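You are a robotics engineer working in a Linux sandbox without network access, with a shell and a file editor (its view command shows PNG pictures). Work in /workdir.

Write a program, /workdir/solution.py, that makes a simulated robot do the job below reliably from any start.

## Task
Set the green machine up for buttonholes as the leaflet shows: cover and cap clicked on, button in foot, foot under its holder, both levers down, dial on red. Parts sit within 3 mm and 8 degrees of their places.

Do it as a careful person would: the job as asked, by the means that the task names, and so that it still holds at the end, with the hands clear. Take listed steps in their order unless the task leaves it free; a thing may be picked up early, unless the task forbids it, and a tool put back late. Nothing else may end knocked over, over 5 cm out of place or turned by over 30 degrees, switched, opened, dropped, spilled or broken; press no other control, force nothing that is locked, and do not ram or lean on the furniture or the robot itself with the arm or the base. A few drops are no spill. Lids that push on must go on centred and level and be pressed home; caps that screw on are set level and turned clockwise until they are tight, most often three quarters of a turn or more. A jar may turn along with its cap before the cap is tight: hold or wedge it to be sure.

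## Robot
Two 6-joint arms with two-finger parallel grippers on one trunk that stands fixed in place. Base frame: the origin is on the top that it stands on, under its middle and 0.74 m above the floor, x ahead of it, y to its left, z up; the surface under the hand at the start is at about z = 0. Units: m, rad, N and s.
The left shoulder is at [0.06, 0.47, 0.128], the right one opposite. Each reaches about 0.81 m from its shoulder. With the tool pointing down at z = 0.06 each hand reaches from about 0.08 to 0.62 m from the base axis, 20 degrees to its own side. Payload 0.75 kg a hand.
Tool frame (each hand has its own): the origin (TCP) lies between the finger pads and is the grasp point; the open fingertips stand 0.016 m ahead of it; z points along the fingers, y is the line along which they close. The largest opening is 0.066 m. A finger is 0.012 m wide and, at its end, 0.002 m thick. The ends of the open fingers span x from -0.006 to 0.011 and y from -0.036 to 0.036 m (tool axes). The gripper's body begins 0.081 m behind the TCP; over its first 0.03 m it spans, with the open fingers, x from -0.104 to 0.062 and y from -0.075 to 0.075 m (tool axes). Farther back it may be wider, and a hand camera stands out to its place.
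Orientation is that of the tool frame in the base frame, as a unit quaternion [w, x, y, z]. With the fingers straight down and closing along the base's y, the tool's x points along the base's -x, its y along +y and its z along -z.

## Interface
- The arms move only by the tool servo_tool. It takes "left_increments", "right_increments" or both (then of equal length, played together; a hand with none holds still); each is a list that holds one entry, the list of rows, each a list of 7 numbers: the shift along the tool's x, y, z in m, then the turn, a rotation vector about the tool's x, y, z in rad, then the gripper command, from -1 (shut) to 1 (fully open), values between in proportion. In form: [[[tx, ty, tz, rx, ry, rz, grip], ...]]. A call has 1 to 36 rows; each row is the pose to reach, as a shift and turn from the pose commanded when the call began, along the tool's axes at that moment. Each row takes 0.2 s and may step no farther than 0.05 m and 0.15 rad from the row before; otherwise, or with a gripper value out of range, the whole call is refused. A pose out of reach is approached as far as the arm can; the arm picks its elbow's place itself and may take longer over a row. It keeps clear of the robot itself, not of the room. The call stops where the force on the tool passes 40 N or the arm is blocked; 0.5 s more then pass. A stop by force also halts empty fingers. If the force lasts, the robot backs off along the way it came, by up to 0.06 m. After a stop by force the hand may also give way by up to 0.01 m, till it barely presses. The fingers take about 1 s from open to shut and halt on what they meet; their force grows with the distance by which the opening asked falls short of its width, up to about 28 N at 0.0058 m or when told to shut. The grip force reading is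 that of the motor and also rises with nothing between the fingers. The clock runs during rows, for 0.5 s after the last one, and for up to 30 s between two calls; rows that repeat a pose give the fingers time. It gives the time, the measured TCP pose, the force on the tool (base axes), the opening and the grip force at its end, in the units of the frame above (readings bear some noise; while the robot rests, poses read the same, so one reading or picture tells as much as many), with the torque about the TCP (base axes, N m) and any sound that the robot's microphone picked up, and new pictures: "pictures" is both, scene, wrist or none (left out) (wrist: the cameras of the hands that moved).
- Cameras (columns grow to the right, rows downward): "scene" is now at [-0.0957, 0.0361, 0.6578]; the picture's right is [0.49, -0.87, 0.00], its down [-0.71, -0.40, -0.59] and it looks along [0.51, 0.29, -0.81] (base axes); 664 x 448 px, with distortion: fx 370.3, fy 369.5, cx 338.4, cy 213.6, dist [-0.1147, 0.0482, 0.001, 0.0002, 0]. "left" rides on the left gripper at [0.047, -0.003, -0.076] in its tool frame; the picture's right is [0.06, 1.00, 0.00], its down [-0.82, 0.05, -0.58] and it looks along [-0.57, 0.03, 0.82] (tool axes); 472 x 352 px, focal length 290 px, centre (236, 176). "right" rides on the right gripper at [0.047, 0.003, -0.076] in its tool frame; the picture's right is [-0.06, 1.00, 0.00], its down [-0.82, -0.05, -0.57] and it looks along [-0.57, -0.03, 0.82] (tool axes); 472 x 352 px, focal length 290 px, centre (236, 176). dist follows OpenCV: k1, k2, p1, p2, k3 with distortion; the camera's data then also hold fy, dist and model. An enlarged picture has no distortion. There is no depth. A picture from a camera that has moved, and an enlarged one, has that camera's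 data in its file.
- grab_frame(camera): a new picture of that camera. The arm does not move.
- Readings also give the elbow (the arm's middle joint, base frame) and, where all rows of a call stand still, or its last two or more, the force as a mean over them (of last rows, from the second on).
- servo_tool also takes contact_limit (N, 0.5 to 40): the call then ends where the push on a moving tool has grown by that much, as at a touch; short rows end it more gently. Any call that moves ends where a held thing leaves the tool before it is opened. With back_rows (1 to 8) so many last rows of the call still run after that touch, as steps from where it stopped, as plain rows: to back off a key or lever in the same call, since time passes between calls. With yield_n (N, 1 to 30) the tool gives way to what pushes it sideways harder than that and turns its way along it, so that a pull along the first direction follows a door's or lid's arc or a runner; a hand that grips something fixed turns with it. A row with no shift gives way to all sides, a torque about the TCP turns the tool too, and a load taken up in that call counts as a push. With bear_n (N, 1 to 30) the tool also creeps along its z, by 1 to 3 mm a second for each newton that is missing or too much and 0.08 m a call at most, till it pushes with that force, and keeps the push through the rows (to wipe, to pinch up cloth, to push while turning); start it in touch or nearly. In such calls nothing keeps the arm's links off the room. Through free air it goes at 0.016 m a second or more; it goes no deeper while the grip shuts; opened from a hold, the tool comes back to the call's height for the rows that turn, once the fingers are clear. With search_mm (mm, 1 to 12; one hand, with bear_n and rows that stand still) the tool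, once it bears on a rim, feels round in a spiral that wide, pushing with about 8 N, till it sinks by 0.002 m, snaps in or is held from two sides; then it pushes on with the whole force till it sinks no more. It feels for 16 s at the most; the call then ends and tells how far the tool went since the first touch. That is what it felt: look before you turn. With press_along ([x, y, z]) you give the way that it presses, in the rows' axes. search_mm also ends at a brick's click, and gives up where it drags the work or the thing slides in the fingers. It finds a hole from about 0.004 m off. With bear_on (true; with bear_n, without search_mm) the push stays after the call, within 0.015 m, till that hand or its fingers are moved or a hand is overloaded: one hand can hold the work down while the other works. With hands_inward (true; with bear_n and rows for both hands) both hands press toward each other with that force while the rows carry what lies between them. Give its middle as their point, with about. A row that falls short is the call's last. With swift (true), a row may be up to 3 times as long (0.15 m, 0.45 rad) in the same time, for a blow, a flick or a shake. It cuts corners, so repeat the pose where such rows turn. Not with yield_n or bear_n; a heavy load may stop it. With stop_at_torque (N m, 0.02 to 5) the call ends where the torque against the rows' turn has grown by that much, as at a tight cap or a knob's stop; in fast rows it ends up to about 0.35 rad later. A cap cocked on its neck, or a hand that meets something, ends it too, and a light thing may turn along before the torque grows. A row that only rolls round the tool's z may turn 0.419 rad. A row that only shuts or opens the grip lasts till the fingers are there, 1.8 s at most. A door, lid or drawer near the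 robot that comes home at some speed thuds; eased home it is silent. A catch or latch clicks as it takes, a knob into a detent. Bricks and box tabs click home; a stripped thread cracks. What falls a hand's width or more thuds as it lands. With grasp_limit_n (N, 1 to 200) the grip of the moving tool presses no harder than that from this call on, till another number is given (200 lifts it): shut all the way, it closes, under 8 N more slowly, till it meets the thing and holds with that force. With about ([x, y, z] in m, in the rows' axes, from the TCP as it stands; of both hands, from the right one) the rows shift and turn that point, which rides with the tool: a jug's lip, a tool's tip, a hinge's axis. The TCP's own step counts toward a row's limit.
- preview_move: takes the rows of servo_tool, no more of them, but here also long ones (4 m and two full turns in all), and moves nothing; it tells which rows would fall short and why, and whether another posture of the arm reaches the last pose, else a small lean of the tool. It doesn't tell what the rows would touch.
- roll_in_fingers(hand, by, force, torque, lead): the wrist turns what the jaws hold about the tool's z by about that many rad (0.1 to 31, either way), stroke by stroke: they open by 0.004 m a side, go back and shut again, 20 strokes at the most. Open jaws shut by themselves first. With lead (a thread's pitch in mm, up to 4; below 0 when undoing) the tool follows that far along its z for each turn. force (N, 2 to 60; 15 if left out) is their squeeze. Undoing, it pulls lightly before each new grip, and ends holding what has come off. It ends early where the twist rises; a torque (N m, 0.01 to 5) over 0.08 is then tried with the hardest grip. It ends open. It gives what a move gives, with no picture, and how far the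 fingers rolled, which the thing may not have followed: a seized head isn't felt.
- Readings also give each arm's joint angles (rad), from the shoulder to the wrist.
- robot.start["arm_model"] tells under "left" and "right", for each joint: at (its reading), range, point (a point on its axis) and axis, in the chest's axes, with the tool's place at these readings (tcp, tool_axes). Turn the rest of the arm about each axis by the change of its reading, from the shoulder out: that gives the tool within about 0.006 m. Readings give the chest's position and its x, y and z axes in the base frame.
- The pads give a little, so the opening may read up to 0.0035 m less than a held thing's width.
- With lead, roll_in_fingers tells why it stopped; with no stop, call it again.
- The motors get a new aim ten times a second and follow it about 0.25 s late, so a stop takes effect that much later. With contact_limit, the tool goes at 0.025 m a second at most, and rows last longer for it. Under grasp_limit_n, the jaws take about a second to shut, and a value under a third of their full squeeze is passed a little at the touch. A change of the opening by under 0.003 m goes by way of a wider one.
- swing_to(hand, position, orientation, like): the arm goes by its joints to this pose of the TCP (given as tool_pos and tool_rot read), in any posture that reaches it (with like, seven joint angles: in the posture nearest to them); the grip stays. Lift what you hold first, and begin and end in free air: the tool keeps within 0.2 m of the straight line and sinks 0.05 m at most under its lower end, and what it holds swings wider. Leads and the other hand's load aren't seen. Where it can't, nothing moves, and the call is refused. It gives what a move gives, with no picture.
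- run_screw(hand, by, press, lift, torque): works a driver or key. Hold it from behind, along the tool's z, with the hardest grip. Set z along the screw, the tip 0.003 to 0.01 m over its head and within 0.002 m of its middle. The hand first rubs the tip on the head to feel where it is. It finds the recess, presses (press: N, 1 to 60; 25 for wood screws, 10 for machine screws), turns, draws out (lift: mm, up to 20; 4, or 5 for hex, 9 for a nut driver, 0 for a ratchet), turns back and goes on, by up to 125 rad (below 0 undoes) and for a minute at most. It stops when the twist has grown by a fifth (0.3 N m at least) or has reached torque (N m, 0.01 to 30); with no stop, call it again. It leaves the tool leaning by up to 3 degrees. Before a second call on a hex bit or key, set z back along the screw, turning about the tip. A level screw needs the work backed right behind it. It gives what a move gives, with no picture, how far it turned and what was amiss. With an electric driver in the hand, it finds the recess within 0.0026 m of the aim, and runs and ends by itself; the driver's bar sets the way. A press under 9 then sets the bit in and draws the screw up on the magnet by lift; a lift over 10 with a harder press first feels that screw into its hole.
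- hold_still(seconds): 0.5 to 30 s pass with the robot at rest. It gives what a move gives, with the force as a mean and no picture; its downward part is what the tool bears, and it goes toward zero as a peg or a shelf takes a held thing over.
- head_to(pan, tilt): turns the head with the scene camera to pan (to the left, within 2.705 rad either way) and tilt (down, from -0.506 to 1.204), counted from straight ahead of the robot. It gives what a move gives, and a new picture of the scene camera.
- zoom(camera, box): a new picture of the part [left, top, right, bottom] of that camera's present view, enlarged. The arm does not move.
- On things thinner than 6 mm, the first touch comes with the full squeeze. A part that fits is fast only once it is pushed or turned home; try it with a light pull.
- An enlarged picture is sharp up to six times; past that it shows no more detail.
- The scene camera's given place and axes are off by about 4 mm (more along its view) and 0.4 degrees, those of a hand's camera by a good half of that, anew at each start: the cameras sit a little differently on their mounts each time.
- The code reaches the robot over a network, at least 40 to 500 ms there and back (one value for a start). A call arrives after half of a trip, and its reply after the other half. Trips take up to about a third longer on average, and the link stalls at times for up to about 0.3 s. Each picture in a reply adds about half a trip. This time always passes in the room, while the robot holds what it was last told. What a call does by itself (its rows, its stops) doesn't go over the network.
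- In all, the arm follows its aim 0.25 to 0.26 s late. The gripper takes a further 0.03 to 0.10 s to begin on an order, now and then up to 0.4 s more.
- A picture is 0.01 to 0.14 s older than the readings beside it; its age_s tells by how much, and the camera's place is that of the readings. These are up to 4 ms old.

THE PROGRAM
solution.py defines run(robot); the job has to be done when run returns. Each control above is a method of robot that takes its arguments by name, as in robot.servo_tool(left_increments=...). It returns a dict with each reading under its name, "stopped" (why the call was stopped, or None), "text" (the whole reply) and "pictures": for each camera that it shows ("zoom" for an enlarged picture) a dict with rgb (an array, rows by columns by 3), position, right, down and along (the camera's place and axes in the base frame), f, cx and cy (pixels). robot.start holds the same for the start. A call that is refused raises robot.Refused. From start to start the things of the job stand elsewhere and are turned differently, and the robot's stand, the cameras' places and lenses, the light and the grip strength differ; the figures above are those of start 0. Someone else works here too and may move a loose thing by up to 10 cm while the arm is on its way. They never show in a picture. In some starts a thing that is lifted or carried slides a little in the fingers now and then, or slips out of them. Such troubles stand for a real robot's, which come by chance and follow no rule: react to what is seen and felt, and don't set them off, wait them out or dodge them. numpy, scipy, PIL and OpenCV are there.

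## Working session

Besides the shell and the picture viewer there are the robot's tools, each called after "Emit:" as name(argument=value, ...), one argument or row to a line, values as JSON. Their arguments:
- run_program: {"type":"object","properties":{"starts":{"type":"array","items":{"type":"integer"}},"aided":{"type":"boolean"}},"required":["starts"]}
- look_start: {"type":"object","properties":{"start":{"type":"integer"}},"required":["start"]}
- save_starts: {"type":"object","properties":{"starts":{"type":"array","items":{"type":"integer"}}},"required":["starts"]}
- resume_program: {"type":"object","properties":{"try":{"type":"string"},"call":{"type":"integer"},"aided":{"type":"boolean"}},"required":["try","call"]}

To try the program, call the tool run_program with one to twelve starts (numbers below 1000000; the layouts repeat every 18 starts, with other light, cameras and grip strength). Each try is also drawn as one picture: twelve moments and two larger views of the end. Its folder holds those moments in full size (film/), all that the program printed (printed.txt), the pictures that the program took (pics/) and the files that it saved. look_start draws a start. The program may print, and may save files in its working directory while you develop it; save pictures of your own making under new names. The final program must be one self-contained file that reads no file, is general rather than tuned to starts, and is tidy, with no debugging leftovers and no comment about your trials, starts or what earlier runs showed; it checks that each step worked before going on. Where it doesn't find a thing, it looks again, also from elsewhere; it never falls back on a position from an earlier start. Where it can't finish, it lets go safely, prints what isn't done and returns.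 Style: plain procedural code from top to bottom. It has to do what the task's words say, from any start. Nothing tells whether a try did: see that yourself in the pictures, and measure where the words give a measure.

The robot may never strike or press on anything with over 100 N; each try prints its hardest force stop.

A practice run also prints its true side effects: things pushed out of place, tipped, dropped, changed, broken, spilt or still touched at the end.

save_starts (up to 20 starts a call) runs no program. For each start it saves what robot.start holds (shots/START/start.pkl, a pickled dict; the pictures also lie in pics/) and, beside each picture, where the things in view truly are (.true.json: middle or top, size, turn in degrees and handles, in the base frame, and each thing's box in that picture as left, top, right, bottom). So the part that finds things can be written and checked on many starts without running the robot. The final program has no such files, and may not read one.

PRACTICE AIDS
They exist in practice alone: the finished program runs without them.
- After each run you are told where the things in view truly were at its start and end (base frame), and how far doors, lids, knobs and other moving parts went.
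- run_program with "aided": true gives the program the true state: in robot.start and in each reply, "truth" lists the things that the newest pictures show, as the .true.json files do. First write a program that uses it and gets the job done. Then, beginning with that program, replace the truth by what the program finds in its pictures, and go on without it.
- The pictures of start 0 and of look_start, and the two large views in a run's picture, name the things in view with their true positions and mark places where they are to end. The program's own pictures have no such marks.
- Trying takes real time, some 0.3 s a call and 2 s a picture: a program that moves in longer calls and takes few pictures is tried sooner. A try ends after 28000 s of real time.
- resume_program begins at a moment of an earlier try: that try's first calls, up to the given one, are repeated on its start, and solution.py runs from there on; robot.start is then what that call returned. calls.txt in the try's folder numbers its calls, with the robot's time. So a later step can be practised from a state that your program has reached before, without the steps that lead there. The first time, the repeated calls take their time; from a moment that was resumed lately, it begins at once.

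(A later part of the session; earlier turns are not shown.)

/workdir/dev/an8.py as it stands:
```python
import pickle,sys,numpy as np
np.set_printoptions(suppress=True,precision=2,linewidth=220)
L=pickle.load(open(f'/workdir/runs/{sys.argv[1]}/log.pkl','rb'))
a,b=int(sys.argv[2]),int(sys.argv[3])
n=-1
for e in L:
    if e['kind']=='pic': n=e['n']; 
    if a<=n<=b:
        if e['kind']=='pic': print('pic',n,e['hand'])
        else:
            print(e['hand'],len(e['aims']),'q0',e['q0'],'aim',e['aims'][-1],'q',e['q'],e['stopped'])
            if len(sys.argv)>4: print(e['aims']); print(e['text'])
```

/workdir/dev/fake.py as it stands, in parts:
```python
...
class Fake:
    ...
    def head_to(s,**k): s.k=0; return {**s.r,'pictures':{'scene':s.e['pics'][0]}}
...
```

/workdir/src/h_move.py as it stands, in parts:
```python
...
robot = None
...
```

```bash
cd /workdir && cat src/b_edges.py src/f_survey.py
```

```text
# ---------------------------------------------------------------- edge models
# A row of a model: point, tangent, direction to the inside, outward normal of the face that has
# to be seen (or 0), the change of colour from outside to inside (or 0: any), radius of a limb.

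ANY = (0, 0, 0)
DARK = (-0.58, -0.58, -0.58)
LIGHT = (0.58, 0.58, 0.58)
RED = (0.75, -0.55, -0.35)
CREAM = (0.95, -0.1, 0.1)
BLUE = (-0.7, 0.0, 0.7)
YELLOW = (0.3, 0.1, -0.9)
LABEL = (-0.2, -0.8, 0.55)


def edge_rows(points, tangents, inside, face, tone, limb=0.0):
    n = len(points)
    columns = [np.asarray(points) * MM, unit(tangents), unit(inside), face, tone]
    return np.column_stack([np.broadcast_to(c, (n, 3)) for c in columns] + [np.full(n, limb * MM)])


def line(a, b, inside, face=Z, tone=ANY, step=2.5):
    a, b = np.array(a, float), np.array(b, float)
    n = max(2, int(np.linalg.norm(b - a) / step))
    return edge_rows(a + np.outer((np.arange(n) + 0.5) / n, b - a), b - a, inside, face, tone)


def circle(centre, radius, tone=ANY, face=Z, span=(0, 360), n=None):
    """A level circle; with face 'out' or 'in' it is seen only where its wall faces the camera."""
    n = n or int(np.clip(radius * 3.5, 14, 56) * (span[1] - span[0]) / 360 + 1)
    a = (span[0] + (np.arange(n) + 0.5) / n * (span[1] - span[0])) * DEG
    out = np.column_stack([np.cos(a), np.sin(a), 0 * a])
    if isinstance(face, str):
        face = out if face == 'out' else -out
    return edge_rows(np.asarray(centre) + radius * out, np.cross(Z, out), -out, face, tone)


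def rectangle(low, high, tone=ANY, corner=0.5, step=2.5, face=None):
    """The sides of a rectangle that is level or faces the robot, less its corners."""
    low, high = np.array(low, float), np.array(high, float)
    flat = int(np.argmin(high - low))
    face = (Z if flat == 2 else -X) if face is None else face
    rows = []
    for along in {0, 1, 2} - {flat}:
        across = 3 - flat - along
        for at, sign in ((low, 1), (high, -1)):
            a, b = at.copy(), at.copy()
            a[along], b[along] = low[along] + corner, high[along] - corner
            rows.append(line(a, b, sign * np.eye(3)[across], face, tone, step))
    return np.vstack(rows)


def limbs(centre, low, high, radius, tone=ANY, step=2.5):
    """The two outlines of an upright cylinder."""
    n = max(2, int((high - low) / step))
    points = [(*centre, z) for z in low + (np.arange(n) + 0.5) / n * (high - low)]
    return np.vstack([edge_rows(points, Z, X, ANY, tone, side * radius) for side in (1, -1)])


def moved(edges, T):
    edges = edges.copy()
    edges[:, 0:3] = apply(T, edges[:, 0:3])
    for k in (3, 6, 9):
        edges[:, k:k + 3] = edges[:, k:k + 3] @ T[:3, :3].T
    return edges


def disc(centre, radius, tone=ANY, span=(0, 360)):
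    """A circle that faces the robot; its angles count from the top."""
    return moved(circle((0, 0, 0), radius, tone, span=span), pose(np.array(centre) * MM, -Y * np.pi / 2))


def box(x, y, z):
    return np.array([[x[0], y[0], z[0]], [x[1], y[1], z[1]]], float) * MM


def drum(radius, low, high, centre=(0, 0)):
    return np.array([*centre, radius, low, high], float) * MM


def model(edges, boxes=(), drums=()):
    """Edges, with the boxes and upright cylinders that make up the thing's bulk."""
    return {'edges': np.vstack(edges), 'boxes': list(boxes), 'drums': list(drums)}


def hidden(shape, points, eye):
    """Which points the shape hides from the eye, all in the shape's own frame."""
    ray = eye - points
    ray[np.abs(ray) < 1e-9] = 1e-9
    skin, least = 0.6 * MM, 1.5 * MM / np.linalg.norm(ray, axis=1)
    out = np.zeros(len(points), bool)
    for low, high in shape['boxes']:
        a, b = (low + skin - points) / ray, (high - skin - points) / ray
        out |= np.minimum(np.maximum(a, b).min(1), 1) - np.maximum(np.minimum(a, b).max(1), 0) > least
    for cx, cy, radius, low, high in shape['drums']:
        off = points[:, :2] - (cx, cy)
        square = (ray[:, :2] ** 2).sum(1)
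        middle = -(off * ray[:, :2]).sum(1) / square
        half = np.sqrt(np.maximum(middle ** 2 - ((off ** 2).sum(1) - (radius - skin) ** 2) / square, 0))
        a, b = (low + skin - points[:, 2]) / ray[:, 2], (high - skin - points[:, 2]) / ray[:, 2]
        enter = np.maximum(np.maximum(middle - half, np.minimum(a, b)), 0)
        out |= np.minimum(np.minimum(middle + half, np.maximum(a, b)), 1) - enter > least
    return out


# ---------------------------------------------------------------- fitting models to pictures
# A view holds a picture, its lens, the camera's pose and the things that may stand in the way.

WAYS, RIM = 24, 64


def make_view(picture, camera):
    rgb, f, centre = picture['rgb'], picture['f'], np.array([picture['cx'], picture['cy']]) - 0.5
    if picture.get('dist') is not None:
        lens, plain = (np.array([[f, 0, centre[0]], [0, fy, centre[1]], [0, 0, 1]]) for fy in (picture['fy'], f))
        rgb = cv2.undistort(rgb, lens, np.array(picture['dist'], float), None, plain)
    return {'rgb': rgb, 'log': np.log(rgb.astype(np.float32) + 24), 'camera': camera, 'f': f, 'centre': centre,
            'screens': [], 'mask': None, 'cache': {}}


def camera_of(picture):
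    axes = np.column_stack([picture['right'], picture['down'], picture['along']])
    return pose(picture['position'], Rotation.from_matrix(axes).as_matrix())


def project(view, points):
    d = apply(inv(view['camera']), points)
    return view['centre'] + view['f'] * d[..., :2] / np.maximum(d[..., 2:], 1e-3)


def on_level(view, pixels, height):
    """The points at this height that the pixels show."""
    flat = (np.asarray(pixels, float) - view['centre']) / view['f']
    ray = np.concatenate([flat, np.ones_like(flat[..., :1])], -1) @ view['camera'][:3, :3].T
    eye = view['camera'][:3, 3]
    return eye + ray * ((height - eye[2]) / np.minimum(ray[..., 2:], -1e-6))


def in_sight(view, pixels, margin=3):
    h, w = view['rgb'].shape[:2]
    ok = ((pixels > margin) & (pixels < (w - 1 - margin, h - 1 - margin))).all(1)
    if view['mask'] is not None:
        ok[ok] = view['mask'][pixels[ok, 1].astype(int), pixels[ok, 0].astype(int)] == 0
    return ok


def outline(view, shape, T, margin=3):
    """The edge points that the view should show: in space, in the picture, their normals, their tones."""
    e = shape['edges']
    eye = apply(inv(T), view['camera'][:3, 3])
    points, inside = e[:, 0:3].copy(), e[:, 6:9].copy()
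    limb = e[:, 15] != 0
    side = unit(np.cross(e[limb, 3:6], eye - points[limb])) * e[limb, 15:]
    points[limb] += side
    inside[limb] = -unit(side)
    facing = (e[:, 9:12] * unit(eye - points)).sum(1)
    ok = ((facing > 0.12) | ~e[:, 9:12].any(1)) & ~hidden(shape, points, eye)
    world = apply(T, points)
    for other, place in view['screens']:
        if other is not shape:
            ok &= ~hidden(other, apply(inv(place), world), apply(inv(place), view['camera'][:3, 3]))
    pixels = project(view, world)
    along = unit(project(view, apply(T, points + 1e-4 * e[:, 3:6])) - pixels)
    normals = along[:, ::-1] * (1, -1)
    normals *= np.where(((project(view, apply(T, points + 1e-4 * inside)) - pixels) * normals).sum(1) < 0, -1, 1)[:, None]
    ok &= in_sight(view, pixels, margin) & (apply(inv(view['camera']), world)[:, 2] > 0.02)
    return world[ok], pixels[ok], normals[ok], e[ok, 12:15]


def slopes(view, shrink):
    """The picture's colour gradients, at a fraction of its size."""
    if shrink not in view['cache']:
        image = cv2.GaussianBlur(view['log'], (0, 0), 0.9 * shrink)[::shrink, ::shrink]
        view['cache'][shrink] = [cv2.Sobel(image, cv2.CV_32F, *d, scale=0.125) for d in ((1, 0), (0, 1))]
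    return view['cache'][shrink]


def strength(across, along, tone):
    """How much of an edge of that tone the gradients across and along it show."""
    any_tone = ~tone.any(-1)
    plain = np.sqrt((across ** 2).sum(-1))
    return (np.where(any_tone, 0.8 * plain, (across * tone).sum(-1))
            - 0.7 * np.sqrt((along ** 2).sum(-1)) * np.where(any_tone, 1.0, 0.6))


def response(view, shrink, way, tone):
    """Where the picture has an edge of that tone whose normal points that many steps round; with a blank rim."""
    key = (shrink, way if any(tone) else way % (WAYS // 2), tone)
    if key not in view['cache']:
        gx, gy = slopes(view, shrink)
        a, b = np.float32([np.cos(way * 2 * np.pi / WAYS), np.sin(way * 2 * np.pi / WAYS)])
        s = np.maximum(strength(gx * a + gy * b, gy * a - gx * b, np.float32(tone)), 0).astype(np.float32)
        if view['mask'] is not None:
            s[view['mask'][::shrink, ::shrink] > 0] = 0
        view['cache'][key] = np.pad((255 * s / (s + 0.035)).astype(np.uint8), RIM + 1)
    return view['cache'][key]


def shift_scores(view, shape, T, reach, shrink):
    """How well the outline matches when it is shifted by up to reach pixels."""
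    _, pixels, normals, tones = outline(view, shape, T)
    n = min(int(np.ceil(reach / shrink)), RIM)
    total = np.zeros((2 * n + 1, 2 * n + 1), np.uint16)
    if len(pixels) < 8:
        return total.astype(np.float32)
    chosen = np.linspace(0, len(pixels) - 1, min(len(pixels), 160)).astype(int)
    corners = np.round(pixels[chosen] / shrink).astype(int) + RIM + 1 - n
    ways = np.round(np.arctan2(normals[chosen, 1], normals[chosen, 0]) / (2 * np.pi) * WAYS).astype(int) % WAYS
    for (u, v), way, tone in zip(corners.tolist(), ways.tolist(), tones[chosen].tolist()):
        total += response(view, shrink, way, tuple(tone))[v:v + 2 * n + 1, u:u + 2 * n + 1]
    return total / np.float32(255 * len(chosen))


def nearest_edges(view, pixels, normals, tones, reach):
    """The way from each point along its normal to the best edge, and how clear that edge is."""
    steps = np.arange(-reach - 1, reach + 1.01, 0.5, dtype=np.float32)
    grid = (pixels[:, None] + steps[None, :, None] * normals[:, None]).astype(np.float32)
    gx, gy = (cv2.remap(g, grid[..., 0], grid[..., 1], cv2.INTER_CUBIC) for g in slopes(view, 1))
    a, b = normals[:, 0, None, None], normals[:, 1, None, None]
    s = strength(gx * a + gy * b, gy * a - gx * b, tones[:, None])
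    peak = (s[:, 1:-1] >= s[:, :-2]) & (s[:, 1:-1] >= s[:, 2:]) & (s[:, 1:-1] > 0)
    clear = np.where(peak, s[:, 1:-1] / (np.abs(s[:, 1:-1]) + 0.025), 0)
    best = np.argmax(clear * np.exp(-0.5 * (steps[1:-1] / reach) ** 2), 1)
    i = np.arange(len(best))
    before, at, after = s[i, best], s[i, best + 1], s[i, best + 2]
    way = steps[best + 1] + 0.25 * np.clip((after - before) / np.maximum(2 * at - before - after, 1e-6), -1, 1)
    return way, clear[i, best]


def freedoms(about, shift, turn, axes=np.eye(3)):
    """Ways in which a pose may be off: columns of shift and turn, one standard deviation each."""
    shift, turn = np.broadcast_to(shift, 3), np.broadcast_to(turn, 3)
    columns = [np.r_[a * s, 0, 0, 0] for a, s in zip(axes.T, shift) if s]
    columns += [np.r_[np.cross(about, a), a] * t for a, t in zip(axes.T, turn) if t]
    return np.array(columns).reshape(-1, 6).T


def pixel_motion(view, world, free):
    """How the pixels of these points move with each freedom."""
    moves = free[:3].T[None] + np.cross(free[3:].T[None], world[:, None])
    moves = moves @ view['camera'][:3, :3]
    d = apply(inv(view['camera']), world)[:, None]
    return view['f'] * (moves[..., :2] - moves[..., 2:] * d[..., :2] / d[..., 2:]) / d[..., 2:]


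def displaced(T, twist):
    """The pose after a small motion, which is carried out about the pose's own origin."""
    place = T[:3, 3]
    return shifted(turned(T, twist[3:], place), twist[:3] + np.cross(twist[3:], place))


def refine(views, shape, T, free, start=None, reaches=(6, 4, 3, 2, 2)):
    """Draws the model onto the edges near it. Gives its pose, the share of its edges that were met, how far
    it went along each freedom, and the covariance of that."""
    x = np.zeros(free.shape[1]) if start is None else start.copy()
    met, normal_matrix = 0.0, np.eye(len(x))
    for reach in reaches:
        rows, ways, clears = [], [], []
        for view in views:
            world, pixels, normals, tones = outline(view, shape, displaced(T, free @ x))
            if len(world):
                way, clear = nearest_edges(view, pixels, normals, tones, reach)
                rows.append((pixel_motion(view, world, free) * normals[:, None]).sum(-1))
                ways.append(way)
                clears.append(clear)
        if sum(map(len, ways)) < 10:
            return T, 0.0, 0 * x, np.eye(len(x))
        J, way, clear = np.vstack(rows), np.concatenate(ways), np.concatenate(clears)
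        step = np.zeros(len(x))
        for scale in (reach / 2, reach / 3, reach / 4, reach / 4):
            weight = clear ** 2 / (1 + ((way - J @ step) / scale) ** 2) ** 2 / max(1.0, reach / 2) ** 2
            normal_matrix = (J.T * weight) @ J + np.eye(len(x))
            step = np.linalg.solve(normal_matrix, (J.T * weight) @ way - x)
        x += step
        met = float(np.mean(np.minimum(clear / 0.45, 1) * np.exp(-0.5 * ((way - J @ step) / 0.9) ** 2)))
    return displaced(T, free @ x), met, x, np.linalg.inv(normal_matrix)


def fit(view, shape, T, free, reach, guesses=None, tries=3):
    """Seeks the model within reach pixels of its pose, or of several guesses at it, and refines the best finds.
    A guess is a pose and a start among the freedoms."""
    shrink = int(np.clip(round(reach / 14), 1, 4))
    finds = []
    for guess, start in guesses or [(T, np.zeros(free.shape[1]))]:
        scores = shift_scores(view, shape, displaced(guess, free @ start), reach, shrink)
        tops = (scores == cv2.dilate(scores, np.ones((5, 5)))) & (scores > 0.85 * scores.max())
        for v, u in np.argwhere(tops):
            finds.append((-scores[v, u], len(finds), guess, start, (np.array([u, v]) - len(scores) // 2) * shrink))
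    best = (T, 0.0, np.zeros(free.shape[1]), np.eye(free.shape[1]))
    for _, _, guess, start, shift in sorted(finds)[:tries]:
        middle = outline(view, shape, displaced(guess, free @ start))[0].mean(0, keepdims=True)
        motion = pixel_motion(view, middle, free)[0]
        start = start + motion @ np.linalg.solve(motion.T @ motion + 0.01 * np.eye(2), shift)
        found = refine([view], shape, guess, free, start, (3 + 2 * shrink, 3 + shrink, 4, 3, 3, 2, 2))
        best = max(best, found, key=lambda f: f[1])
    return best


def spread(view, shape, T, free, most=15):
    """Starts among the freedoms that cover the changes of the outline's form, which no shift makes up for."""
    world = outline(view, shape, T)[0]
    starts = [np.zeros(free.shape[1])]
    if len(world) >= 8:
        motion = pixel_motion(view, world, free)
        form = (motion - motion.mean(0)).transpose(0, 2, 1).reshape(-1, free.shape[1]) / np.sqrt(len(world))
        _, sizes, ways = np.linalg.svd(form, full_matrices=False)
        for size, way in zip(sizes[:2], ways):
            n = min(int(size * 2 / 3.5), 2)
            starts = [s + way * k * 4.0 / (2 * n + 1) for s in starts for k in range(-n, n + 1)]
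    return [(T, s) for s in sorted(starts, key=np.linalg.norm)[:most]]


# ---------------------------------------------------------------- finding things anywhere in a picture

PARTS = ['cam', 'bobbin', 'reel', 'button', 'felt', 'foot', 'basket', 'spindle', 'cap', 'cover']
LEVEL = {'felt': 14 * MM, 'button': 14 * MM}
SYMMETRY = {'bobbin': 6, 'button': 4, 'spindle': 0, 'felt': 0, 'reel': 0, 'cap': 0}
SURE = {'foot': 0.62, 'spindle': 0.62, 'cover': 0.62, 'cap': 0.57, 'felt': 0.55, 'basket': 0.52}
SCAN_TURNS = {'cam': 18, 'bobbin': 2, 'foot': 90, 'cover': 48}
PATCHES = {'basket': (around(8, 14.7, 14), (-0.6, -0.17, 0.28)), 'bobbin': (around(6, 6.73, 12, 30), (-0.5, 0.5, 0.12)),
           'cover': ([(-16.2, y, 11) for y in (-9, -3, 3, 9)], (-0.3, -0.18, 0.3)),
           'cam': (around(12, 17.7, 10), (-0.3, 0.13, -0.62)), 'spindle': (around(8, 9, 20.6), (0.33, -0.15, 0.21)),
           'felt': (around(8, 9, 4), (-0.73, 0.42, 0.35)), 'reel': (around(8, 9, 54), (-0.45, 0.55, 0.11)),
           'cap': (around(8, 11.5, 2.8), (0.28, -0.14, 0.2)), 'button': (around(8, 6, 4.5), (-0.4, -0.3, 0.6)),
           'foot': ([(x, y, z) for x, z in ((-57, 9), (24, 2.9), (49, 2.9)) for y in (-4, 4)], (0.1, -0.2, 0.31))}


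def level_freedoms(T, shift, turn):
    return freedoms(T[:3, 3], (shift, shift, 0), (0, 0, turn))


def lens(view):
    return np.array([[view['f'], 0, view['centre'][0]], [0, view['f'], view['centre'][1]], [0, 0, 1]])


def stitched(wide, tiles):
    """One large view out of enlarged parts of a view."""
    f = tiles[0]['f']
    rims = np.vstack([(np.array([(0, 0), t['rgb'].shape[1::-1]]) - t['centre']) * f / t['f'] for t in tiles])
    centre, size = -rims.min(0), np.ptp(rims, axis=0).astype(int)
    rgb = np.zeros((size[1], size[0], 3), np.uint8)
    for view in [wide] + tiles[::-1]:
        change = lens({'f': f, 'centre': centre}) @ np.linalg.inv(lens(view))
        cv2.warpAffine(view['rgb'], change[:2], size, rgb, cv2.INTER_CUBIC, cv2.BORDER_TRANSPARENT)
    return make_view({'rgb': rgb, 'f': f, 'cx': centre[0] + 0.5, 'cy': centre[1] + 0.5}, wide['camera'])


def corners(shape):
    """The corner points of each of a shape's solids."""
    ring = np.array(around(12, 1, 0))
    return ([np.array(np.meshgrid(*b.T)).reshape(3, -1).T for b in shape['boxes']]
            + [np.vstack([ring * r + (x, y, z) for z in heights]) for x, y, r, *heights in shape['drums']] + shape.get('hulls', []))


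def covered(view, things, grow=3):
    """The pixels that these things (pairs of shape and pose) take up."""
    mask = np.zeros(view['rgb'].shape[:2], np.uint8)
    for shape, T in things:
        for points in corners(shape):
            points = apply(T, points)
            if apply(inv(view['camera']), points)[:, 2].min() > 0.005:
                cv2.fillConvexPoly(mask, cv2.convexHull(np.round(project(view, points)).astype(np.int32)), 1)
    return cv2.dilate(mask, np.ones((2 * grow + 1,) * 2, np.uint8))


def cropped(view, shape, T, margin):
    """The part of the view round a thing."""
    pixels = project(view, apply(T, shape['edges'][:, :3]))
    size = view['rgb'].shape[1::-1]
    low = np.clip(pixels.min(0) - margin, 0, np.subtract(size, 8)).astype(int)
    high = np.clip(pixels.max(0) + margin, low + 8, size).astype(int)
    part = np.s_[low[1]:high[1], low[0]:high[0]]
    return {**view, 'rgb': view['rgb'][part], 'log': view['log'][part], 'centre': view['centre'] - low, 'cache': {},
            'mask': None if view['mask'] is None else view['mask'][part]}


def shown(view, shape, T):
    """The share of the model's outline that lies in plain sight."""
    whole = outline({**view, 'screens': [], 'mask': None, 'f': 0.1, 'centre': np.array([4, 4.0])}, shape, T, 0)[0]
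    return len(outline(view, shape, T)[0]) / max(len(whole), 1)


def colour_map(view, name):
    """How well each pixel's colour fits the part's, measured against the table's."""
    pixels = project(view, np.mgrid[0:0.5:0.015, -0.15:0.52:0.015, 0:1].reshape(3, -1).T)
    pixels = np.round(pixels[in_sight(view, pixels)]).astype(int)
    table = np.median(view['log'][pixels[:, 1], pixels[:, 0]] if len(pixels) else view['log'][::9, ::9].reshape(-1, 3), 0)
    red, green, blue = cv2.split(cv2.GaussianBlur(view['log'], (0, 0), 0.8) - table)
    off = sum(((c - wanted) / tolerance) ** 2 for c, wanted, tolerance in
              zip((green, red - green, blue - green), PATCHES[name][1], (0.7, 0.28, 0.28)))
    return np.exp(-0.5 * off ** 2)


def patch_pixels(view, name, T):
    points = np.array(PATCHES[name][0]) * MM
    pixels = project(view, apply(T, points[~hidden(SHAPES[name], points, apply(inv(T), view['camera'][:3, 3]))]))
    return pixels[in_sight(view, pixels)]


def scan(view, name, colours, allowed):
    """Upright poses at which the part's outline and colour show in the view, with their scores."""
    level, count = LEVEL.get(name, 0.0), SCAN_TURNS.get(name, 1)
    cells = np.round(np.array(view['rgb'].shape[1::-1]) / 170).astype(int)
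    size = view['rgb'].shape[1::-1] / cells
    colours = np.pad(cv2.dilate(colours, np.ones((3, 3)))[::2, ::2], RIM + 1)
    finds = []
    for middle in (np.array(list(np.ndindex(*cells))) + 0.5) * size:
        if not allowed(on_level(view, middle + size * (np.array(list(np.ndindex(5, 5))) - 2) / 4, level)).any():
            continue
        for turn in np.arange(count) * 2 * np.pi / max(SYMMETRY.get(name, 1), 1) / count:
            T = pose(on_level(view, middle, level), Z * turn)
            scores = shift_scores(view, SHAPES[name], T, size.max() / 2 + 4, 2)
            n = len(scores)
            spots = np.round(patch_pixels(view, name, T) / 2).astype(int) + RIM + 1 - n // 2
            scores *= 0.2 + sum(colours[v:v + n, u:u + n] for u, v in spots) / max(len(spots), 1)
            if scores.max() < 0.02:
                break
            for _ in range(2):
                _, score, _, (u, v) = cv2.minMaxLoc(scores)
                finds.append((score, pose(on_level(view, middle + (np.array([u, v]) - n // 2) * 2, level), Z * turn)))
                cv2.circle(scores, (u, v), 8, 0, -1)
    return [find for find in sorted(finds, key=lambda find: -find[0]) if allowed(find[1][None, :3, 3])[0]]


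def best_turn(view, shape, T, count):
    """The pose turned about its upright axis to where it fits best."""
    tries = [T @ pose(turn=Z * a) for a in np.arange(count) * 2 * np.pi / count]
    tries.sort(key=lambda turn: -shift_scores(view, shape, turn, 1, 1).max())
    return max((refine([view], shape, turn, level_freedoms(turn, 0.001, 0.06), None, (3, 2, 2))[:2] for turn in tries[:5]),
               key=lambda find: find[1])


def on_table(places):
    return ((places[:, :2] > (-0.03, -0.2)) & (places[:, :2] < (0.62, 0.6))).all(1)


def seek(view, name, things, allowed=on_table):
    """Where a loose part stands, wherever that is in the view, and how well it fits."""
    shape, colours = SHAPES[name], colour_map(view, name)
    others = {other: T for other, T in things.items() if other != name}

    def free(places):
        ok = allowed(places)
        for other, T in others.items():
            if other in ('machine', 'leaflet', 'reel'):
                ok &= ~hidden(SHAPES[other], apply(inv(T), places + 0.01 * Z), apply(inv(T), view['camera'][:3, 3]))
            if other in PARTS and 'cover' not in (name, other):
                ok &= np.linalg.norm((places - T[:3, 3])[:, :2], axis=1) > 0.017
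        return ok

    best, tried = (None, 0.0), []
    for _, T in scan(view, name, colours, free):
        if len(tried) < 6 and best[1] < 0.66 and sum(np.linalg.norm(T[:3, 3] - place) < 0.01 for place in tried) < 2:
            tried.append(T[:3, 3])
            part = {**cropped(view, shape, T, 30), 'screens': [(SHAPES[other], T) for other, T in others.items()]}
            T, met = fit(part, shape, T, level_freedoms(T, 0.005, 0.08 * (name in SCAN_TURNS)), 10, tries=2)[:2]
            if SYMMETRY.get(name, 1) and met > 0.3:
                T, met = best_turn(part, shape, T, 2 if name in ('foot', 'cover') else 72)
            spots = np.round(patch_pixels(view, name, T)).astype(int)
            if len(spots):
                met *= np.sqrt(min(1, shown(part, shape, T) / 0.7) * np.percentile(colours[spots[:, 1], spots[:, 0]], 60))
                best = max(best, (T, met), key=lambda find: find[1])
    return best


def seek_fixture(view, name, xs, ys, slant=np.eye(4)):
    """Where the machine or the leaflet stands within these spans; both face the robot."""
    guesses = [pose((x, y, 0), Z * turn * DEG) @ slant
               for x in np.arange(*xs, 0.05) for y in np.arange(*ys, 0.05) for turn in range(-9, 10, 3)]
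    guesses = [T for T in guesses if shown(view, SHAPES[name], T) > 0.55]
    guesses.sort(key=lambda T: -shift_scores(view, SHAPES[name], T, 16, 1).max())
    return max([fit(view, SHAPES[name], T, level_freedoms(T, 0.03, 0.04), 16, tries=2)[:2] for T in guesses[:8]] + [(None, 0.0)],
               key=lambda find: find[1])
```

```bash
cd /workdir && grep -v "None taken" runs/019_start5/detail.txt | grep -v "^    ! .* taken" | awk '/== spindle/,0' | cut -c1-260 | head -70
```

```text
== spindle t None
  #50 sight spindle 0.78 tool [-1.3 -0.3 -0.9] 0.3 at [158.  302.1   0. ] 0 truth [158.7 301.6] z0 yaw35 tilt0
  #51 sight spindle 0.75 tool [ 0.  -0.  -0.1] 0.0 at [158.  302.2   0. ] 0 truth [158.7 301.6] z0 yaw35 tilt0
  #52 feel 0.84 gap 24.4 d [ 0.5 -0.1 -0.1] [ 0.2  0.5 -0. ] at [154.6 305.6  26.7] yaw0 tilt0.8 truth [156.7 304.6] z28 yaw35 tilt1
  took spindle ('left', False) lean 1
  #53 feel 0.85 gap 24.4 d [-0.1  0.1 -0. ] [-0.1 -0.1  0. ] at [191.5 -29.2  30.4] yaw0 tilt0.2 truth [191.7 -29.4] z32 yaw35 tilt1
  over [189.8 -30.8   7. ] tilt 0.1 lag [ -2.  13. -15.  15.  10.  -3.]
  down [189.6 -29.   -2.2] tilt 0.7 lag [  0. -15.  -8.  11.   0.  -3.]
  release [189.6 -29.   -2.2] tilt 0.7 lag [  0. -15.  -8.  11.   0.  -3.]
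  #54 sight spindle 0.72 tool [ 0.3 -0.3  0.6] 0.2 at [189.7 -29.8   0. ] 0 truth [188.7 -29.4] z0 yaw35 tilt0
    ! 499.2 right hand out of reach, approached as far as the arm can: row 12 (row 12: the arm can't take that pose from this posture; short by 0.015 m and 0.07 rad)
PRINT spindle: the right arm was stopped on its way
    ! 502.7 the right upper arm leant on something, up to 91 N | hardest press of base, trunk or arm so far: 91 N | stops so far: 1 | stopped in row 8 (right hand): the arm was blocked (upper arm on something outside); the commanded pose is now the measured on
    ! 503.6 the right upper arm leant on something, up to 5 N | hardest press of base, trunk or arm so far: 91 N | stops so far: 1
PRINT spindle: the right arm was stopped on its way
    ! 508.1 hardest press of base, trunk or arm so far: 91 N | stops so far: 1
    ! 509.3 hardest press of base, trunk or arm so far: 91 N | stops so far: 1
  find [('reel', [244.0, 320.0, 0.0]), ('button', [386.0, 342.0, 14.0]), ('felt', [397.0, 404.0, 14.0]), ('foot', [323.0, 223.0, 0.0]), ('spindle', [188.0, -30.0, 0.0]), ('cap', [98.0, 304.0, 0.0])]
    ! 535.6 hardest press of base, trunk or arm so far: 91 N | stops so far: 1
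    ! 536.5 hardest press of base, trunk or arm so far: 91 N | stops so far: 1
  #55 sight spindle 0.43 tool [0. 0. 0.] 0.0 at [188.1 -30.3   0. ] 0 truth [188.7 -29.4] z0 yaw35 tilt0
  find [('spindle', [188.0, -30.0, 0.0])]
  #55 sight spindle 0.43 tool [0. 0. 0.] 0.0 at [188.1 -30.3   0. ] 0 truth [188.7 -29.4] z0 yaw35 tilt0
  find [('spindle', [188.0, -30.0, 0.0])]
PRINT spindle: the spindle is not where it was
    ! 545.2 hardest press of base, trunk or arm so far: 91 N | stops so far: 1
    ! 546.3 hardest press of base, trunk or arm so far: 91 N | stops so far: 1
  find [('reel', [244.0, 320.0, 0.0]), ('button', [386.0, 342.0, 14.0]), ('felt', [397.0, 404.0, 14.0]), ('foot', [323.0, 223.0, 0.0]), ('spindle', [188.0, -30.0, 0.0]), ('cap', [98.0, 304.0, 0.0])]
    ! 570.7 hardest press of base, trunk or arm so far: 91 N | stops so far: 1
  #56 sight spindle 0.45 tool [0. 0. 0.] 0.0 at [188.1 -30.3   0. ] 0 truth [188.7 -29.4] z0 yaw35 tilt0
  find [('spindle', [188.0, -30.0, 0.0])]
  #56 sight spindle 0.45 tool [0. 0. 0.] 0.0 at [188.1 -30.3   0. ] 0 truth [188.7 -29.4] z0 yaw35 tilt0
  find [('spindle', [188.0, -30.0, 0.0])]
PRINT spindle: the spindle is not where it was
    ! 579.4 hardest press of base, trunk or arm so far: 91 N | stops so far: 1
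    ! 580.5 hardest press of base, trunk or arm so far: 91 N | stops so far: 1
  find [('reel', [244.0, 320.0, 0.0]), ('button', [386.0, 342.0, 14.0]), ('felt', [397.0, 404.0, 14.0]), ('foot', [323.0, 223.0, 0.0]), ('spindle', [188.0, -30.0, 0.0]), ('cap', [98.0, 304.0, 0.0])]
    ! 606.3 hardest press of base, trunk or arm so far: 91 N | stops so far: 1
    ! 607.1 hardest press of base, trunk or arm so far: 91 N | stops so far: 1
  #57 sight spindle 0.41 tool [0. 0. 0.] 0.0 at [188.1 -30.3   0. ] 0 truth [188.7 -29.4] z0 yaw35 tilt0
  find [('spindle', [188.0, -30.0, 0.0])]
  #57 sight spindle 0.41 tool [0. 0. 0.] 0.0 at [188.1 -30.3   0. ] 0 truth [188.7 -29.4] z0 yaw35 tilt0
  find [('spindle', [188.0, -30.0, 0.0])]
PRINT spindle: the spindle is not where it was
PRINT Stopped: the step with the spindle kept failing. Not done: spindle, felt, reel, cap, foot, lifter, button, trip, dial.
    ! 614.8 hardest press of base, trunk or arm so far: 91 N | stops so far: 1
```

```bash
cd /workdir && python dev/an8.py 019_start5 54 54 v 2>&1 | cut -c1-400 | grep -v "^left_\|^right_\|^chest\|^head\|^t:" | awk '/^right/,0' | head -90
```

```text
right 36 q0 [-0.02 -0.41  1.5   0.02  1.9  -0.02] aim [1.26 0.94 0.67 0.01 1.95 0.15] q [ 2.05 -0.57  0.99 -0.97  2.06  0.59] None
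[[-0.01 -0.42  1.49  0.01  1.89 -0.01]
 [ 0.03 -0.42  1.47  0.01  1.89  0.01]
 [ 0.11 -0.43  1.43 -0.01  1.89  0.02]
 [ 0.23 -0.45  1.38 -0.03  1.88  0.05]
 [ 0.34 -0.47  1.33 -0.04  1.88  0.08]
 [ 0.45 -0.48  1.27 -0.06  1.87  0.1 ]
 [ 0.57 -0.5   1.22 -0.08  1.87  0.13]
 [ 0.68 -0.52  1.16 -0.1   1.86  0.15]
 [ 0.79 -0.53  1.11 -0.12  1.86  0.18]
 [ 0.9  -0.55  1.06 -0.14  1.85  0.21]
 [ 1.02 -0.56  1.   -0.16  1.85  0.23]
 [ 1.13 -0.58  0.95 -0.18  1.84  0.26]
 [ 1.24 -0.6   0.89 -0.19  1.84  0.28]
 [ 1.34 -0.6   0.84 -0.21  1.84  0.31]
 [ 1.34 -0.52  0.83 -0.2   1.85  0.3 ]
 [ 1.33 -0.44  0.83 -0.19  1.85  0.29]
 [ 1.33 -0.37  0.82 -0.18  1.86  0.28]
 [ 1.33 -0.29  0.81 -0.17  1.87  0.27]
 [ 1.32 -0.21  0.8  -0.15  1.87  0.27]
 [ 1.32 -0.14  0.79 -0.14  1.88  0.26]
 [ 1.31 -0.06  0.78 -0.13  1.88  0.25]
 [ 1.31  0.02  0.77 -0.12  1.89  0.24]
 [ 1.31  0.09  0.77 -0.11  1.89  0.24]
 [ 1.3   0.17  0.76 -0.1   1.9   0.23]
 [ 1.3   0.25  0.75 -0.09  1.9   0.22]
 [ 1.29  0.33  0.74 -0.08  1.91  0.21]
 [ 1.29  0.4   0.73 -0.07  1.92  0.21]
 [ 1.29  0.48  0.72 -0.06  1.92  0.2 ]
 [ 1.28  0.56  0.71 -0.05  1.93  0.19]
 [ 1.28  0.63  0.7  -0.03  1.93  0.18]
 [ 1.27  0.71  0.7  -0.02  1.94  0.17]
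 [ 1.27  0.79  0.69 -0.01  1.94  0.17]
 [ 1.27  0.88  0.68  0.    1.95  0.16]
 [ 1.26  0.92  0.67  0.01  1.95  0.15]
 [ 1.26  0.94  0.67  0.01  1.95  0.15]
 [ 1.26  0.94  0.67  0.01  1.95  0.15]]
right 23 q0 [ 2.05 -0.57  0.99 -0.97  2.06  0.59] aim [ 0.01 -0.4   1.5  -0.    1.9   0.01] q [ 2.02 -0.79  1.05 -1.    1.87  0.65] None
[[ 2.06 -0.57  0.99 -0.97  2.05  0.6 ]
 [ 2.06 -0.6   1.   -0.98  2.03  0.6 ]
 [ 2.05 -0.64  1.01 -0.99  1.99  0.62]
 [ 2.05 -0.71  1.03 -1.01  1.94  0.63]
 [ 2.05 -0.77  1.05 -1.03  1.89  0.65]
 [ 2.03 -0.83  1.06 -1.04  1.84  0.66]
 [ 1.89 -0.79  1.09 -0.97  1.85  0.61]
 [ 1.76 -0.77  1.12 -0.9   1.85  0.57]
 [ 1.62 -0.74  1.15 -0.83  1.86  0.53]
 [ 1.48 -0.71  1.18 -0.76  1.86  0.48]
 [ 1.35 -0.68  1.21 -0.69  1.86  0.44]
 [ 1.21 -0.65  1.24 -0.62  1.87  0.4 ]
 [ 1.08 -0.62  1.27 -0.55  1.87  0.35]
 [ 0.94 -0.6   1.3  -0.48  1.88  0.31]
 [ 0.81 -0.57  1.33 -0.41  1.88  0.27]
 [ 0.67 -0.54  1.36 -0.34  1.88  0.22]
 [ 0.53 -0.51  1.39 -0.27  1.89  0.18]
 [ 0.4  -0.48  1.42 -0.2   1.89  0.14]
 [ 0.26 -0.45  1.45 -0.13  1.9   0.09]
 [ 0.1  -0.42  1.48 -0.05  1.9   0.04]
 [ 0.03 -0.4   1.5  -0.02  1.9   0.02]
 [ 0.01 -0.4   1.5  -0.    1.9   0.01]
 [ 0.01 -0.4   1.5  -0.    1.9   0.01]]
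the right upper arm leant on something, up to 5 N
hardest press of base, trunk or arm so far: 91 N
stops so far: 1
right 19 q0 [ 2.02 -0.79  1.05 -1.    1.87  0.65] aim [ 0.01 -0.4   1.5  -0.    1.9   0.01] q [ 0.01 -0.4   1.5  -0.01  1.9   0.01] None
[[ 2.03 -0.78  1.05 -1.01  1.87  0.66]
 [ 1.97 -0.77  1.06 -0.98  1.87  0.64]
 [ 1.88 -0.75  1.08 -0.93  1.87  0.61]
 [ 1.74 -0.73  1.11 -0.87  1.88  0.56]
 [ 1.61 -0.7   1.14 -0.8   1.88  0.52]
 [ 1.47 -0.68  1.17 -0.73  1.88  0.48]
 [ 1.34 -0.65  1.2  -0.67  1.88  0.44]
 [ 1.2  -0.63  1.24 -0.6   1.89  0.39]
 [ 1.07 -0.6   1.27 -0.53  1.89  0.35]
 [ 0.93 -0.58  1.3  -0.46  1.89  0.31]
 [ 0.8  -0.55  1.33 -0.4   1.89  0.26]
 [ 0.67 -0.52  1.36 -0.33  1.89  0.22]
 [ 0.53 -0.5   1.39 -0.26  1.9   0.18]
 [ 0.4  -0.47  1.42 -0.2   1.9   0.13]
 [ 0.26 -0.45  1.45 -0.13  1.9   0.09]
 [ 0.1  -0.42  1.48 -0.05  1.9   0.04]
 [ 0.03 -0.4   1.5  -0.02  1.9   0.02]
 [ 0.01 -0.4   1.5  -0.    1.9   0.01]
 [ 0.01 -0.4   1.5  -0.    1.9   0.01]]
right joints allow a turn about the tool's z of: [2.967, -2.967]
hardest press of base, trunk or arm so far: 91 N
stops so far: 1
right 36 q0 [ 0.01 -0.4   1.5  -0.01  1.91  0.01] aim [1.25 0.93 0.68 0.02 1.94 0.15] q [1.25 0.93 0.69 0.01 1.94 0.15] None
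[[ 0.02 -0.41  1.5  -0.01  1.9   0.02]
 [ 0.06 -0.41  1.48 -0.02  1.9   0.03]
```

```bash
cd /workdir && ls runs/019_start5 runs/019_start5/film; cat runs/019_start5/calls.txt | awk '$0 ~ /49[0-9]\.|50[0-9]\./' | cut -c1-200 | head -30
```

```text
runs/019_start5:
calls.txt
detail.txt
film
film.png
log.pkl
pics
printed.txt
solution.py

runs/019_start5/film:
00_0s.png
01_55s.png
02_85s.png
03_117s.png
04_150s.png
05_187s.png
06_237s.png
07_296s.png
08_374s.png
09_463s.png
10_546s.png
11_615s.png
248 491.9 s servo_tool
249 494.6 s servo_tool
250 499.2 s servo_tool
251 500.1 s swing_to
252 502.7 s servo_tool
253 503.6 s swing_to
254 508.1 s servo_tool
255 509.3 s head_to
256 509.5 s zoom
257 509.7 s zoom
```

View /workdir/runs/019_start5/film.png

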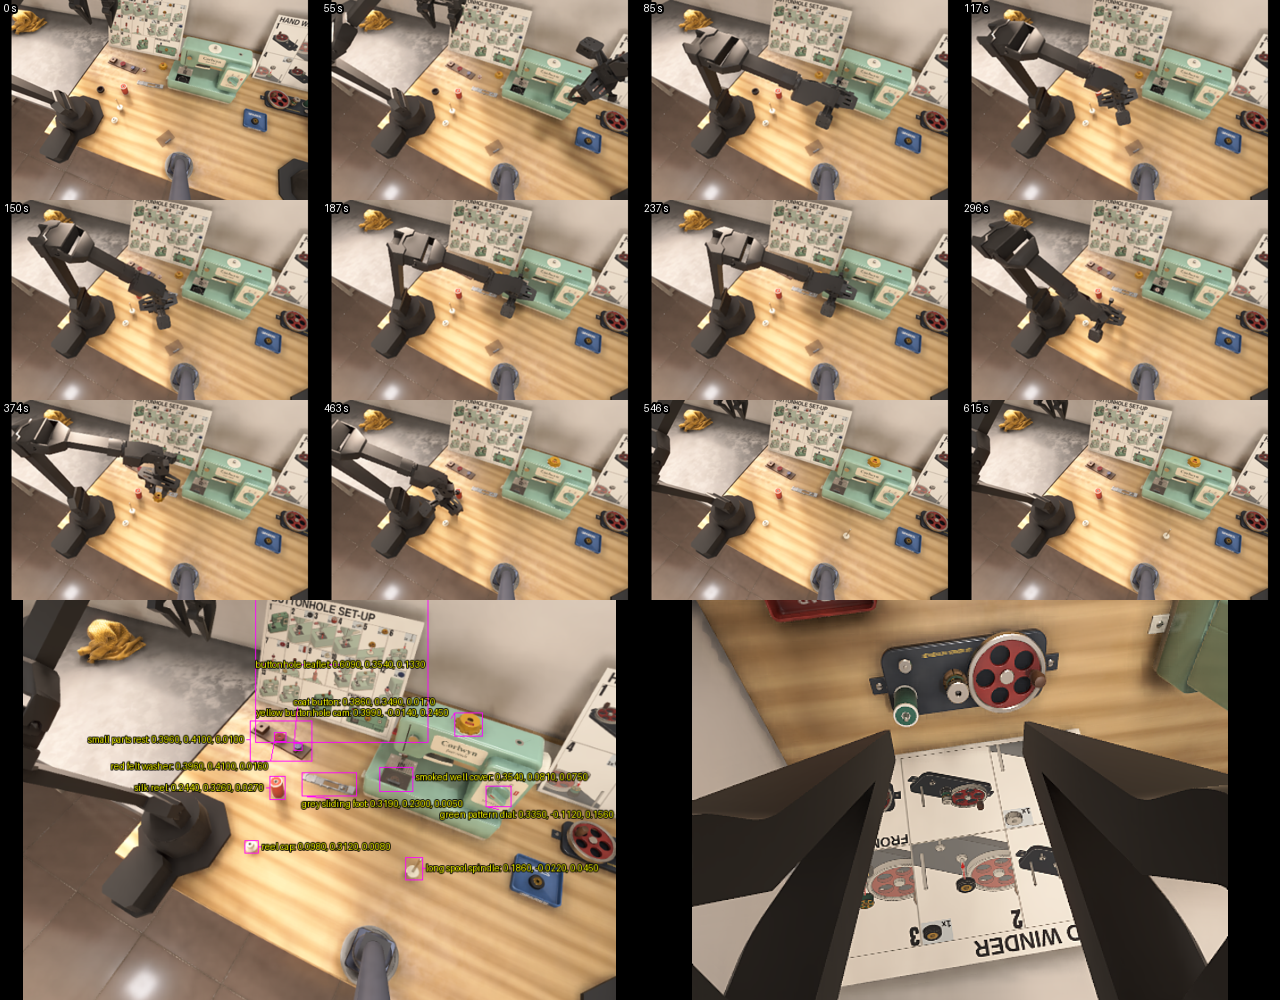

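```bash
cd /workdir && cp solution.py /tmp/solution_dev.py && cat > solution.py <<'EOF'
import cv2, numpy as np
def run(robot):
    ims=[]
    for pan,tilt in ((-0.7,0.45),(-1.5,0.45),(-2.3,0.45),(1.4,0.45)):
        ims.append(robot.head_to(pan=pan,tilt=tilt)['pictures']['scene']['rgb'])
    cv2.imwrite('room.png',np.vstack([np.hstack(ims[:2]),np.hstack(ims[2:])])[...,::-1])
EOF
```

```text
(no output)
```

Emit:
run_program(
  starts=[5,0],
  aided=true,
)

```text
start 5: the program ran to its end; ended at 9 s after 4 calls; force stops 0; side effects: none; picture: runs/020_start5/film.png
truly, at the start (base frame, m): black bobbin basket middle [0.221, 0.449, 0.007], turned 30.0 degrees; plastic bobbin middle [0.396, 0.292, 0.006], turned -3.0 degrees; yellow buttonhole cam middle [0.451, 0.206, 0.008], turned 123.0 degrees; long spool spindle middle [0.156, 0.309, 0.045], turned -55.0 degrees; red felt washer middle [0.396, 0.41, 0.016], turned -99.0 degrees; silk reel middle [0.244, 0.326, 0.027], turned 147.0 degrees; grey sliding foot middle [0.319, 0.23, 0.005], turned 4.0 degrees; coat button middle [0.386, 0.349, 0.017], turned -99.0 degrees; smoked well cover middle [0.092, 0.079, 0.006], turned -34.0 degrees; reel cap middle [0.098, 0.312, 0.008], turned -91.0 degrees; red trip lever middle [0.433, 0.107, 0.132], slid to 0.0 (shut 0.0, open 0.036); green pattern dial middle [0.335, -0.112, 0.156], turned to -60.0 degrees (shut -60.0, open 60.0); spare machine foot holder middle [0.403, 0.082, 0.114], slid to 0.0 (shut 0.0, open 0.009); small parts rest middle [0.396, 0.41, 0.01], turned -99.0 degrees; cream lifter lever middle [0.376, 0.012, 0.153], turned to 0.0 degrees (shut 0.0, open 55.0)
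truly, at the end (base frame, m): black bobbin basket middle [0.221, 0.449, 0.007], turned 30.0 degrees; plastic bobbin middle [0.396, 0.292, 0.006], turned -3.0 degrees; yellow buttonhole cam middle [0.451, 0.206, 0.008], turned 123.0 degrees; red felt washer middle [0.396, 0.41, 0.016], turned -99.0 degrees; silk reel middle [0.244, 0.326, 0.027], turned 147.0 degrees; grey sliding foot middle [0.319, 0.23, 0.005], turned 4.0 degrees; coat button middle [0.386, 0.349, 0.017], turned -99.0 degrees; spare machine foot holder middle [0.403, 0.082, 0.114], slid to 0.0 (shut 0.0, open 0.009); small parts rest middle [0.396, 0.41, 0.01], turned -99.0 degrees
truly, parts that move: red trip lever slides from 0 (shut) to 36 (open) mm: 0 at the start, 0 to 0 on the way, 0 at the end; green pattern dial turns from -60 (shut) to 60 (open) degrees: -60 at the start, -60 to -60 on the way, -60 at the end; spare machine foot holder slides from 0 (shut) to 9 (open) mm: 0 at the start, 0 to 0 on the way, 0 at the end; cream lifter lever turns from 0 (shut) to 55 (open) degrees: 0 at the start, 0 to 0 on the way, 0 at the end

start 0: the program ran to its end; ended at 9 s after 4 calls; force stops 0; side effects: none; picture: runs/020_start0/film.png
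truly, at the start (base frame, m): black bobbin basket middle [0.07, 0.141, 0.007], turned -141.0 degrees; plastic bobbin middle [0.296, 0.265, 0.006], turned 155.0 degrees; yellow buttonhole cam middle [0.256, 0.112, 0.008], turned -82.0 degrees; long spool spindle middle [0.238, 0.234, 0.045], turned 180.0 degrees; red felt washer middle [0.363, 0.36, 0.016], turned -81.0 degrees; silk reel middle [0.35, 0.494, 0.027], turned 57.0 degrees; grey sliding foot middle [0.218, 0.332, 0.005], turned 21.0 degrees; coat button middle [0.373, 0.299, 0.017], turned -81.0 degrees; smoked well cover middle [0.366, 0.203, 0.006], turned 17.0 degrees; reel cap middle [0.171, 0.206, 0.008], turned 29.0 degrees; green pattern dial middle [0.285, -0.162, 0.156], turned to -60.0 degrees (shut -60.0, open 60.0); small parts rest middle [0.363, 0.36, 0.01], turned -81.0 degrees; red trip lever middle [0.383, 0.057, 0.132], slid to 0.0 (shut 0.0, open 0.036); spare machine foot holder middle [0.353, 0.032, 0.114], slid to 0.0 (shut 0.0, open 0.009); buttonhole leaflet middle [0.577, 0.299, 0.133], turned -91.0 degrees; cream lifter lever middle [0.326, -0.038, 0.153], turned to 0.0 degrees (shut 0.0, open 55.0)
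truly, at the end (base frame, m): plastic bobbin middle [0.296, 0.265, 0.006], turned 155.0 degrees; yellow buttonhole cam middle [0.256, 0.112, 0.008], turned -82.0 degrees; red felt washer middle [0.363, 0.36, 0.016], turned -81.0 degrees; silk reel middle [0.35, 0.494, 0.027], turned 57.0 degrees; coat button middle [0.373, 0.299, 0.017], turned -81.0 degrees; smoked well cover middle [0.366, 0.203, 0.006], turned 17.0 degrees; small parts rest middle [0.363, 0.36, 0.01], turned -81.0 degrees; red trip lever middle [0.383, 0.057, 0.132], slid to 0.0 (shut 0.0, open 0.036); buttonhole leaflet middle [0.577, 0.299, 0.133], turned -91.0 degrees
truly, parts that move: green pattern dial turns from -60 (shut) to 60 (open) degrees: -60 at the start, -60 to -60 on the way, -60 at the end; red trip lever slides from 0 (shut) to 36 (open) mm: 0 at the start, 0 to 0 on the way, 0 at the end; spare machine foot holder slides from 0 (shut) to 9 (open) mm: 0 at the start, 0 to 0 on the way, 0 at the end; cream lifter lever turns from 0 (shut) to 55 (open) degrees: 0 at the start, 0 to 0 on the way, 0 at the end
```

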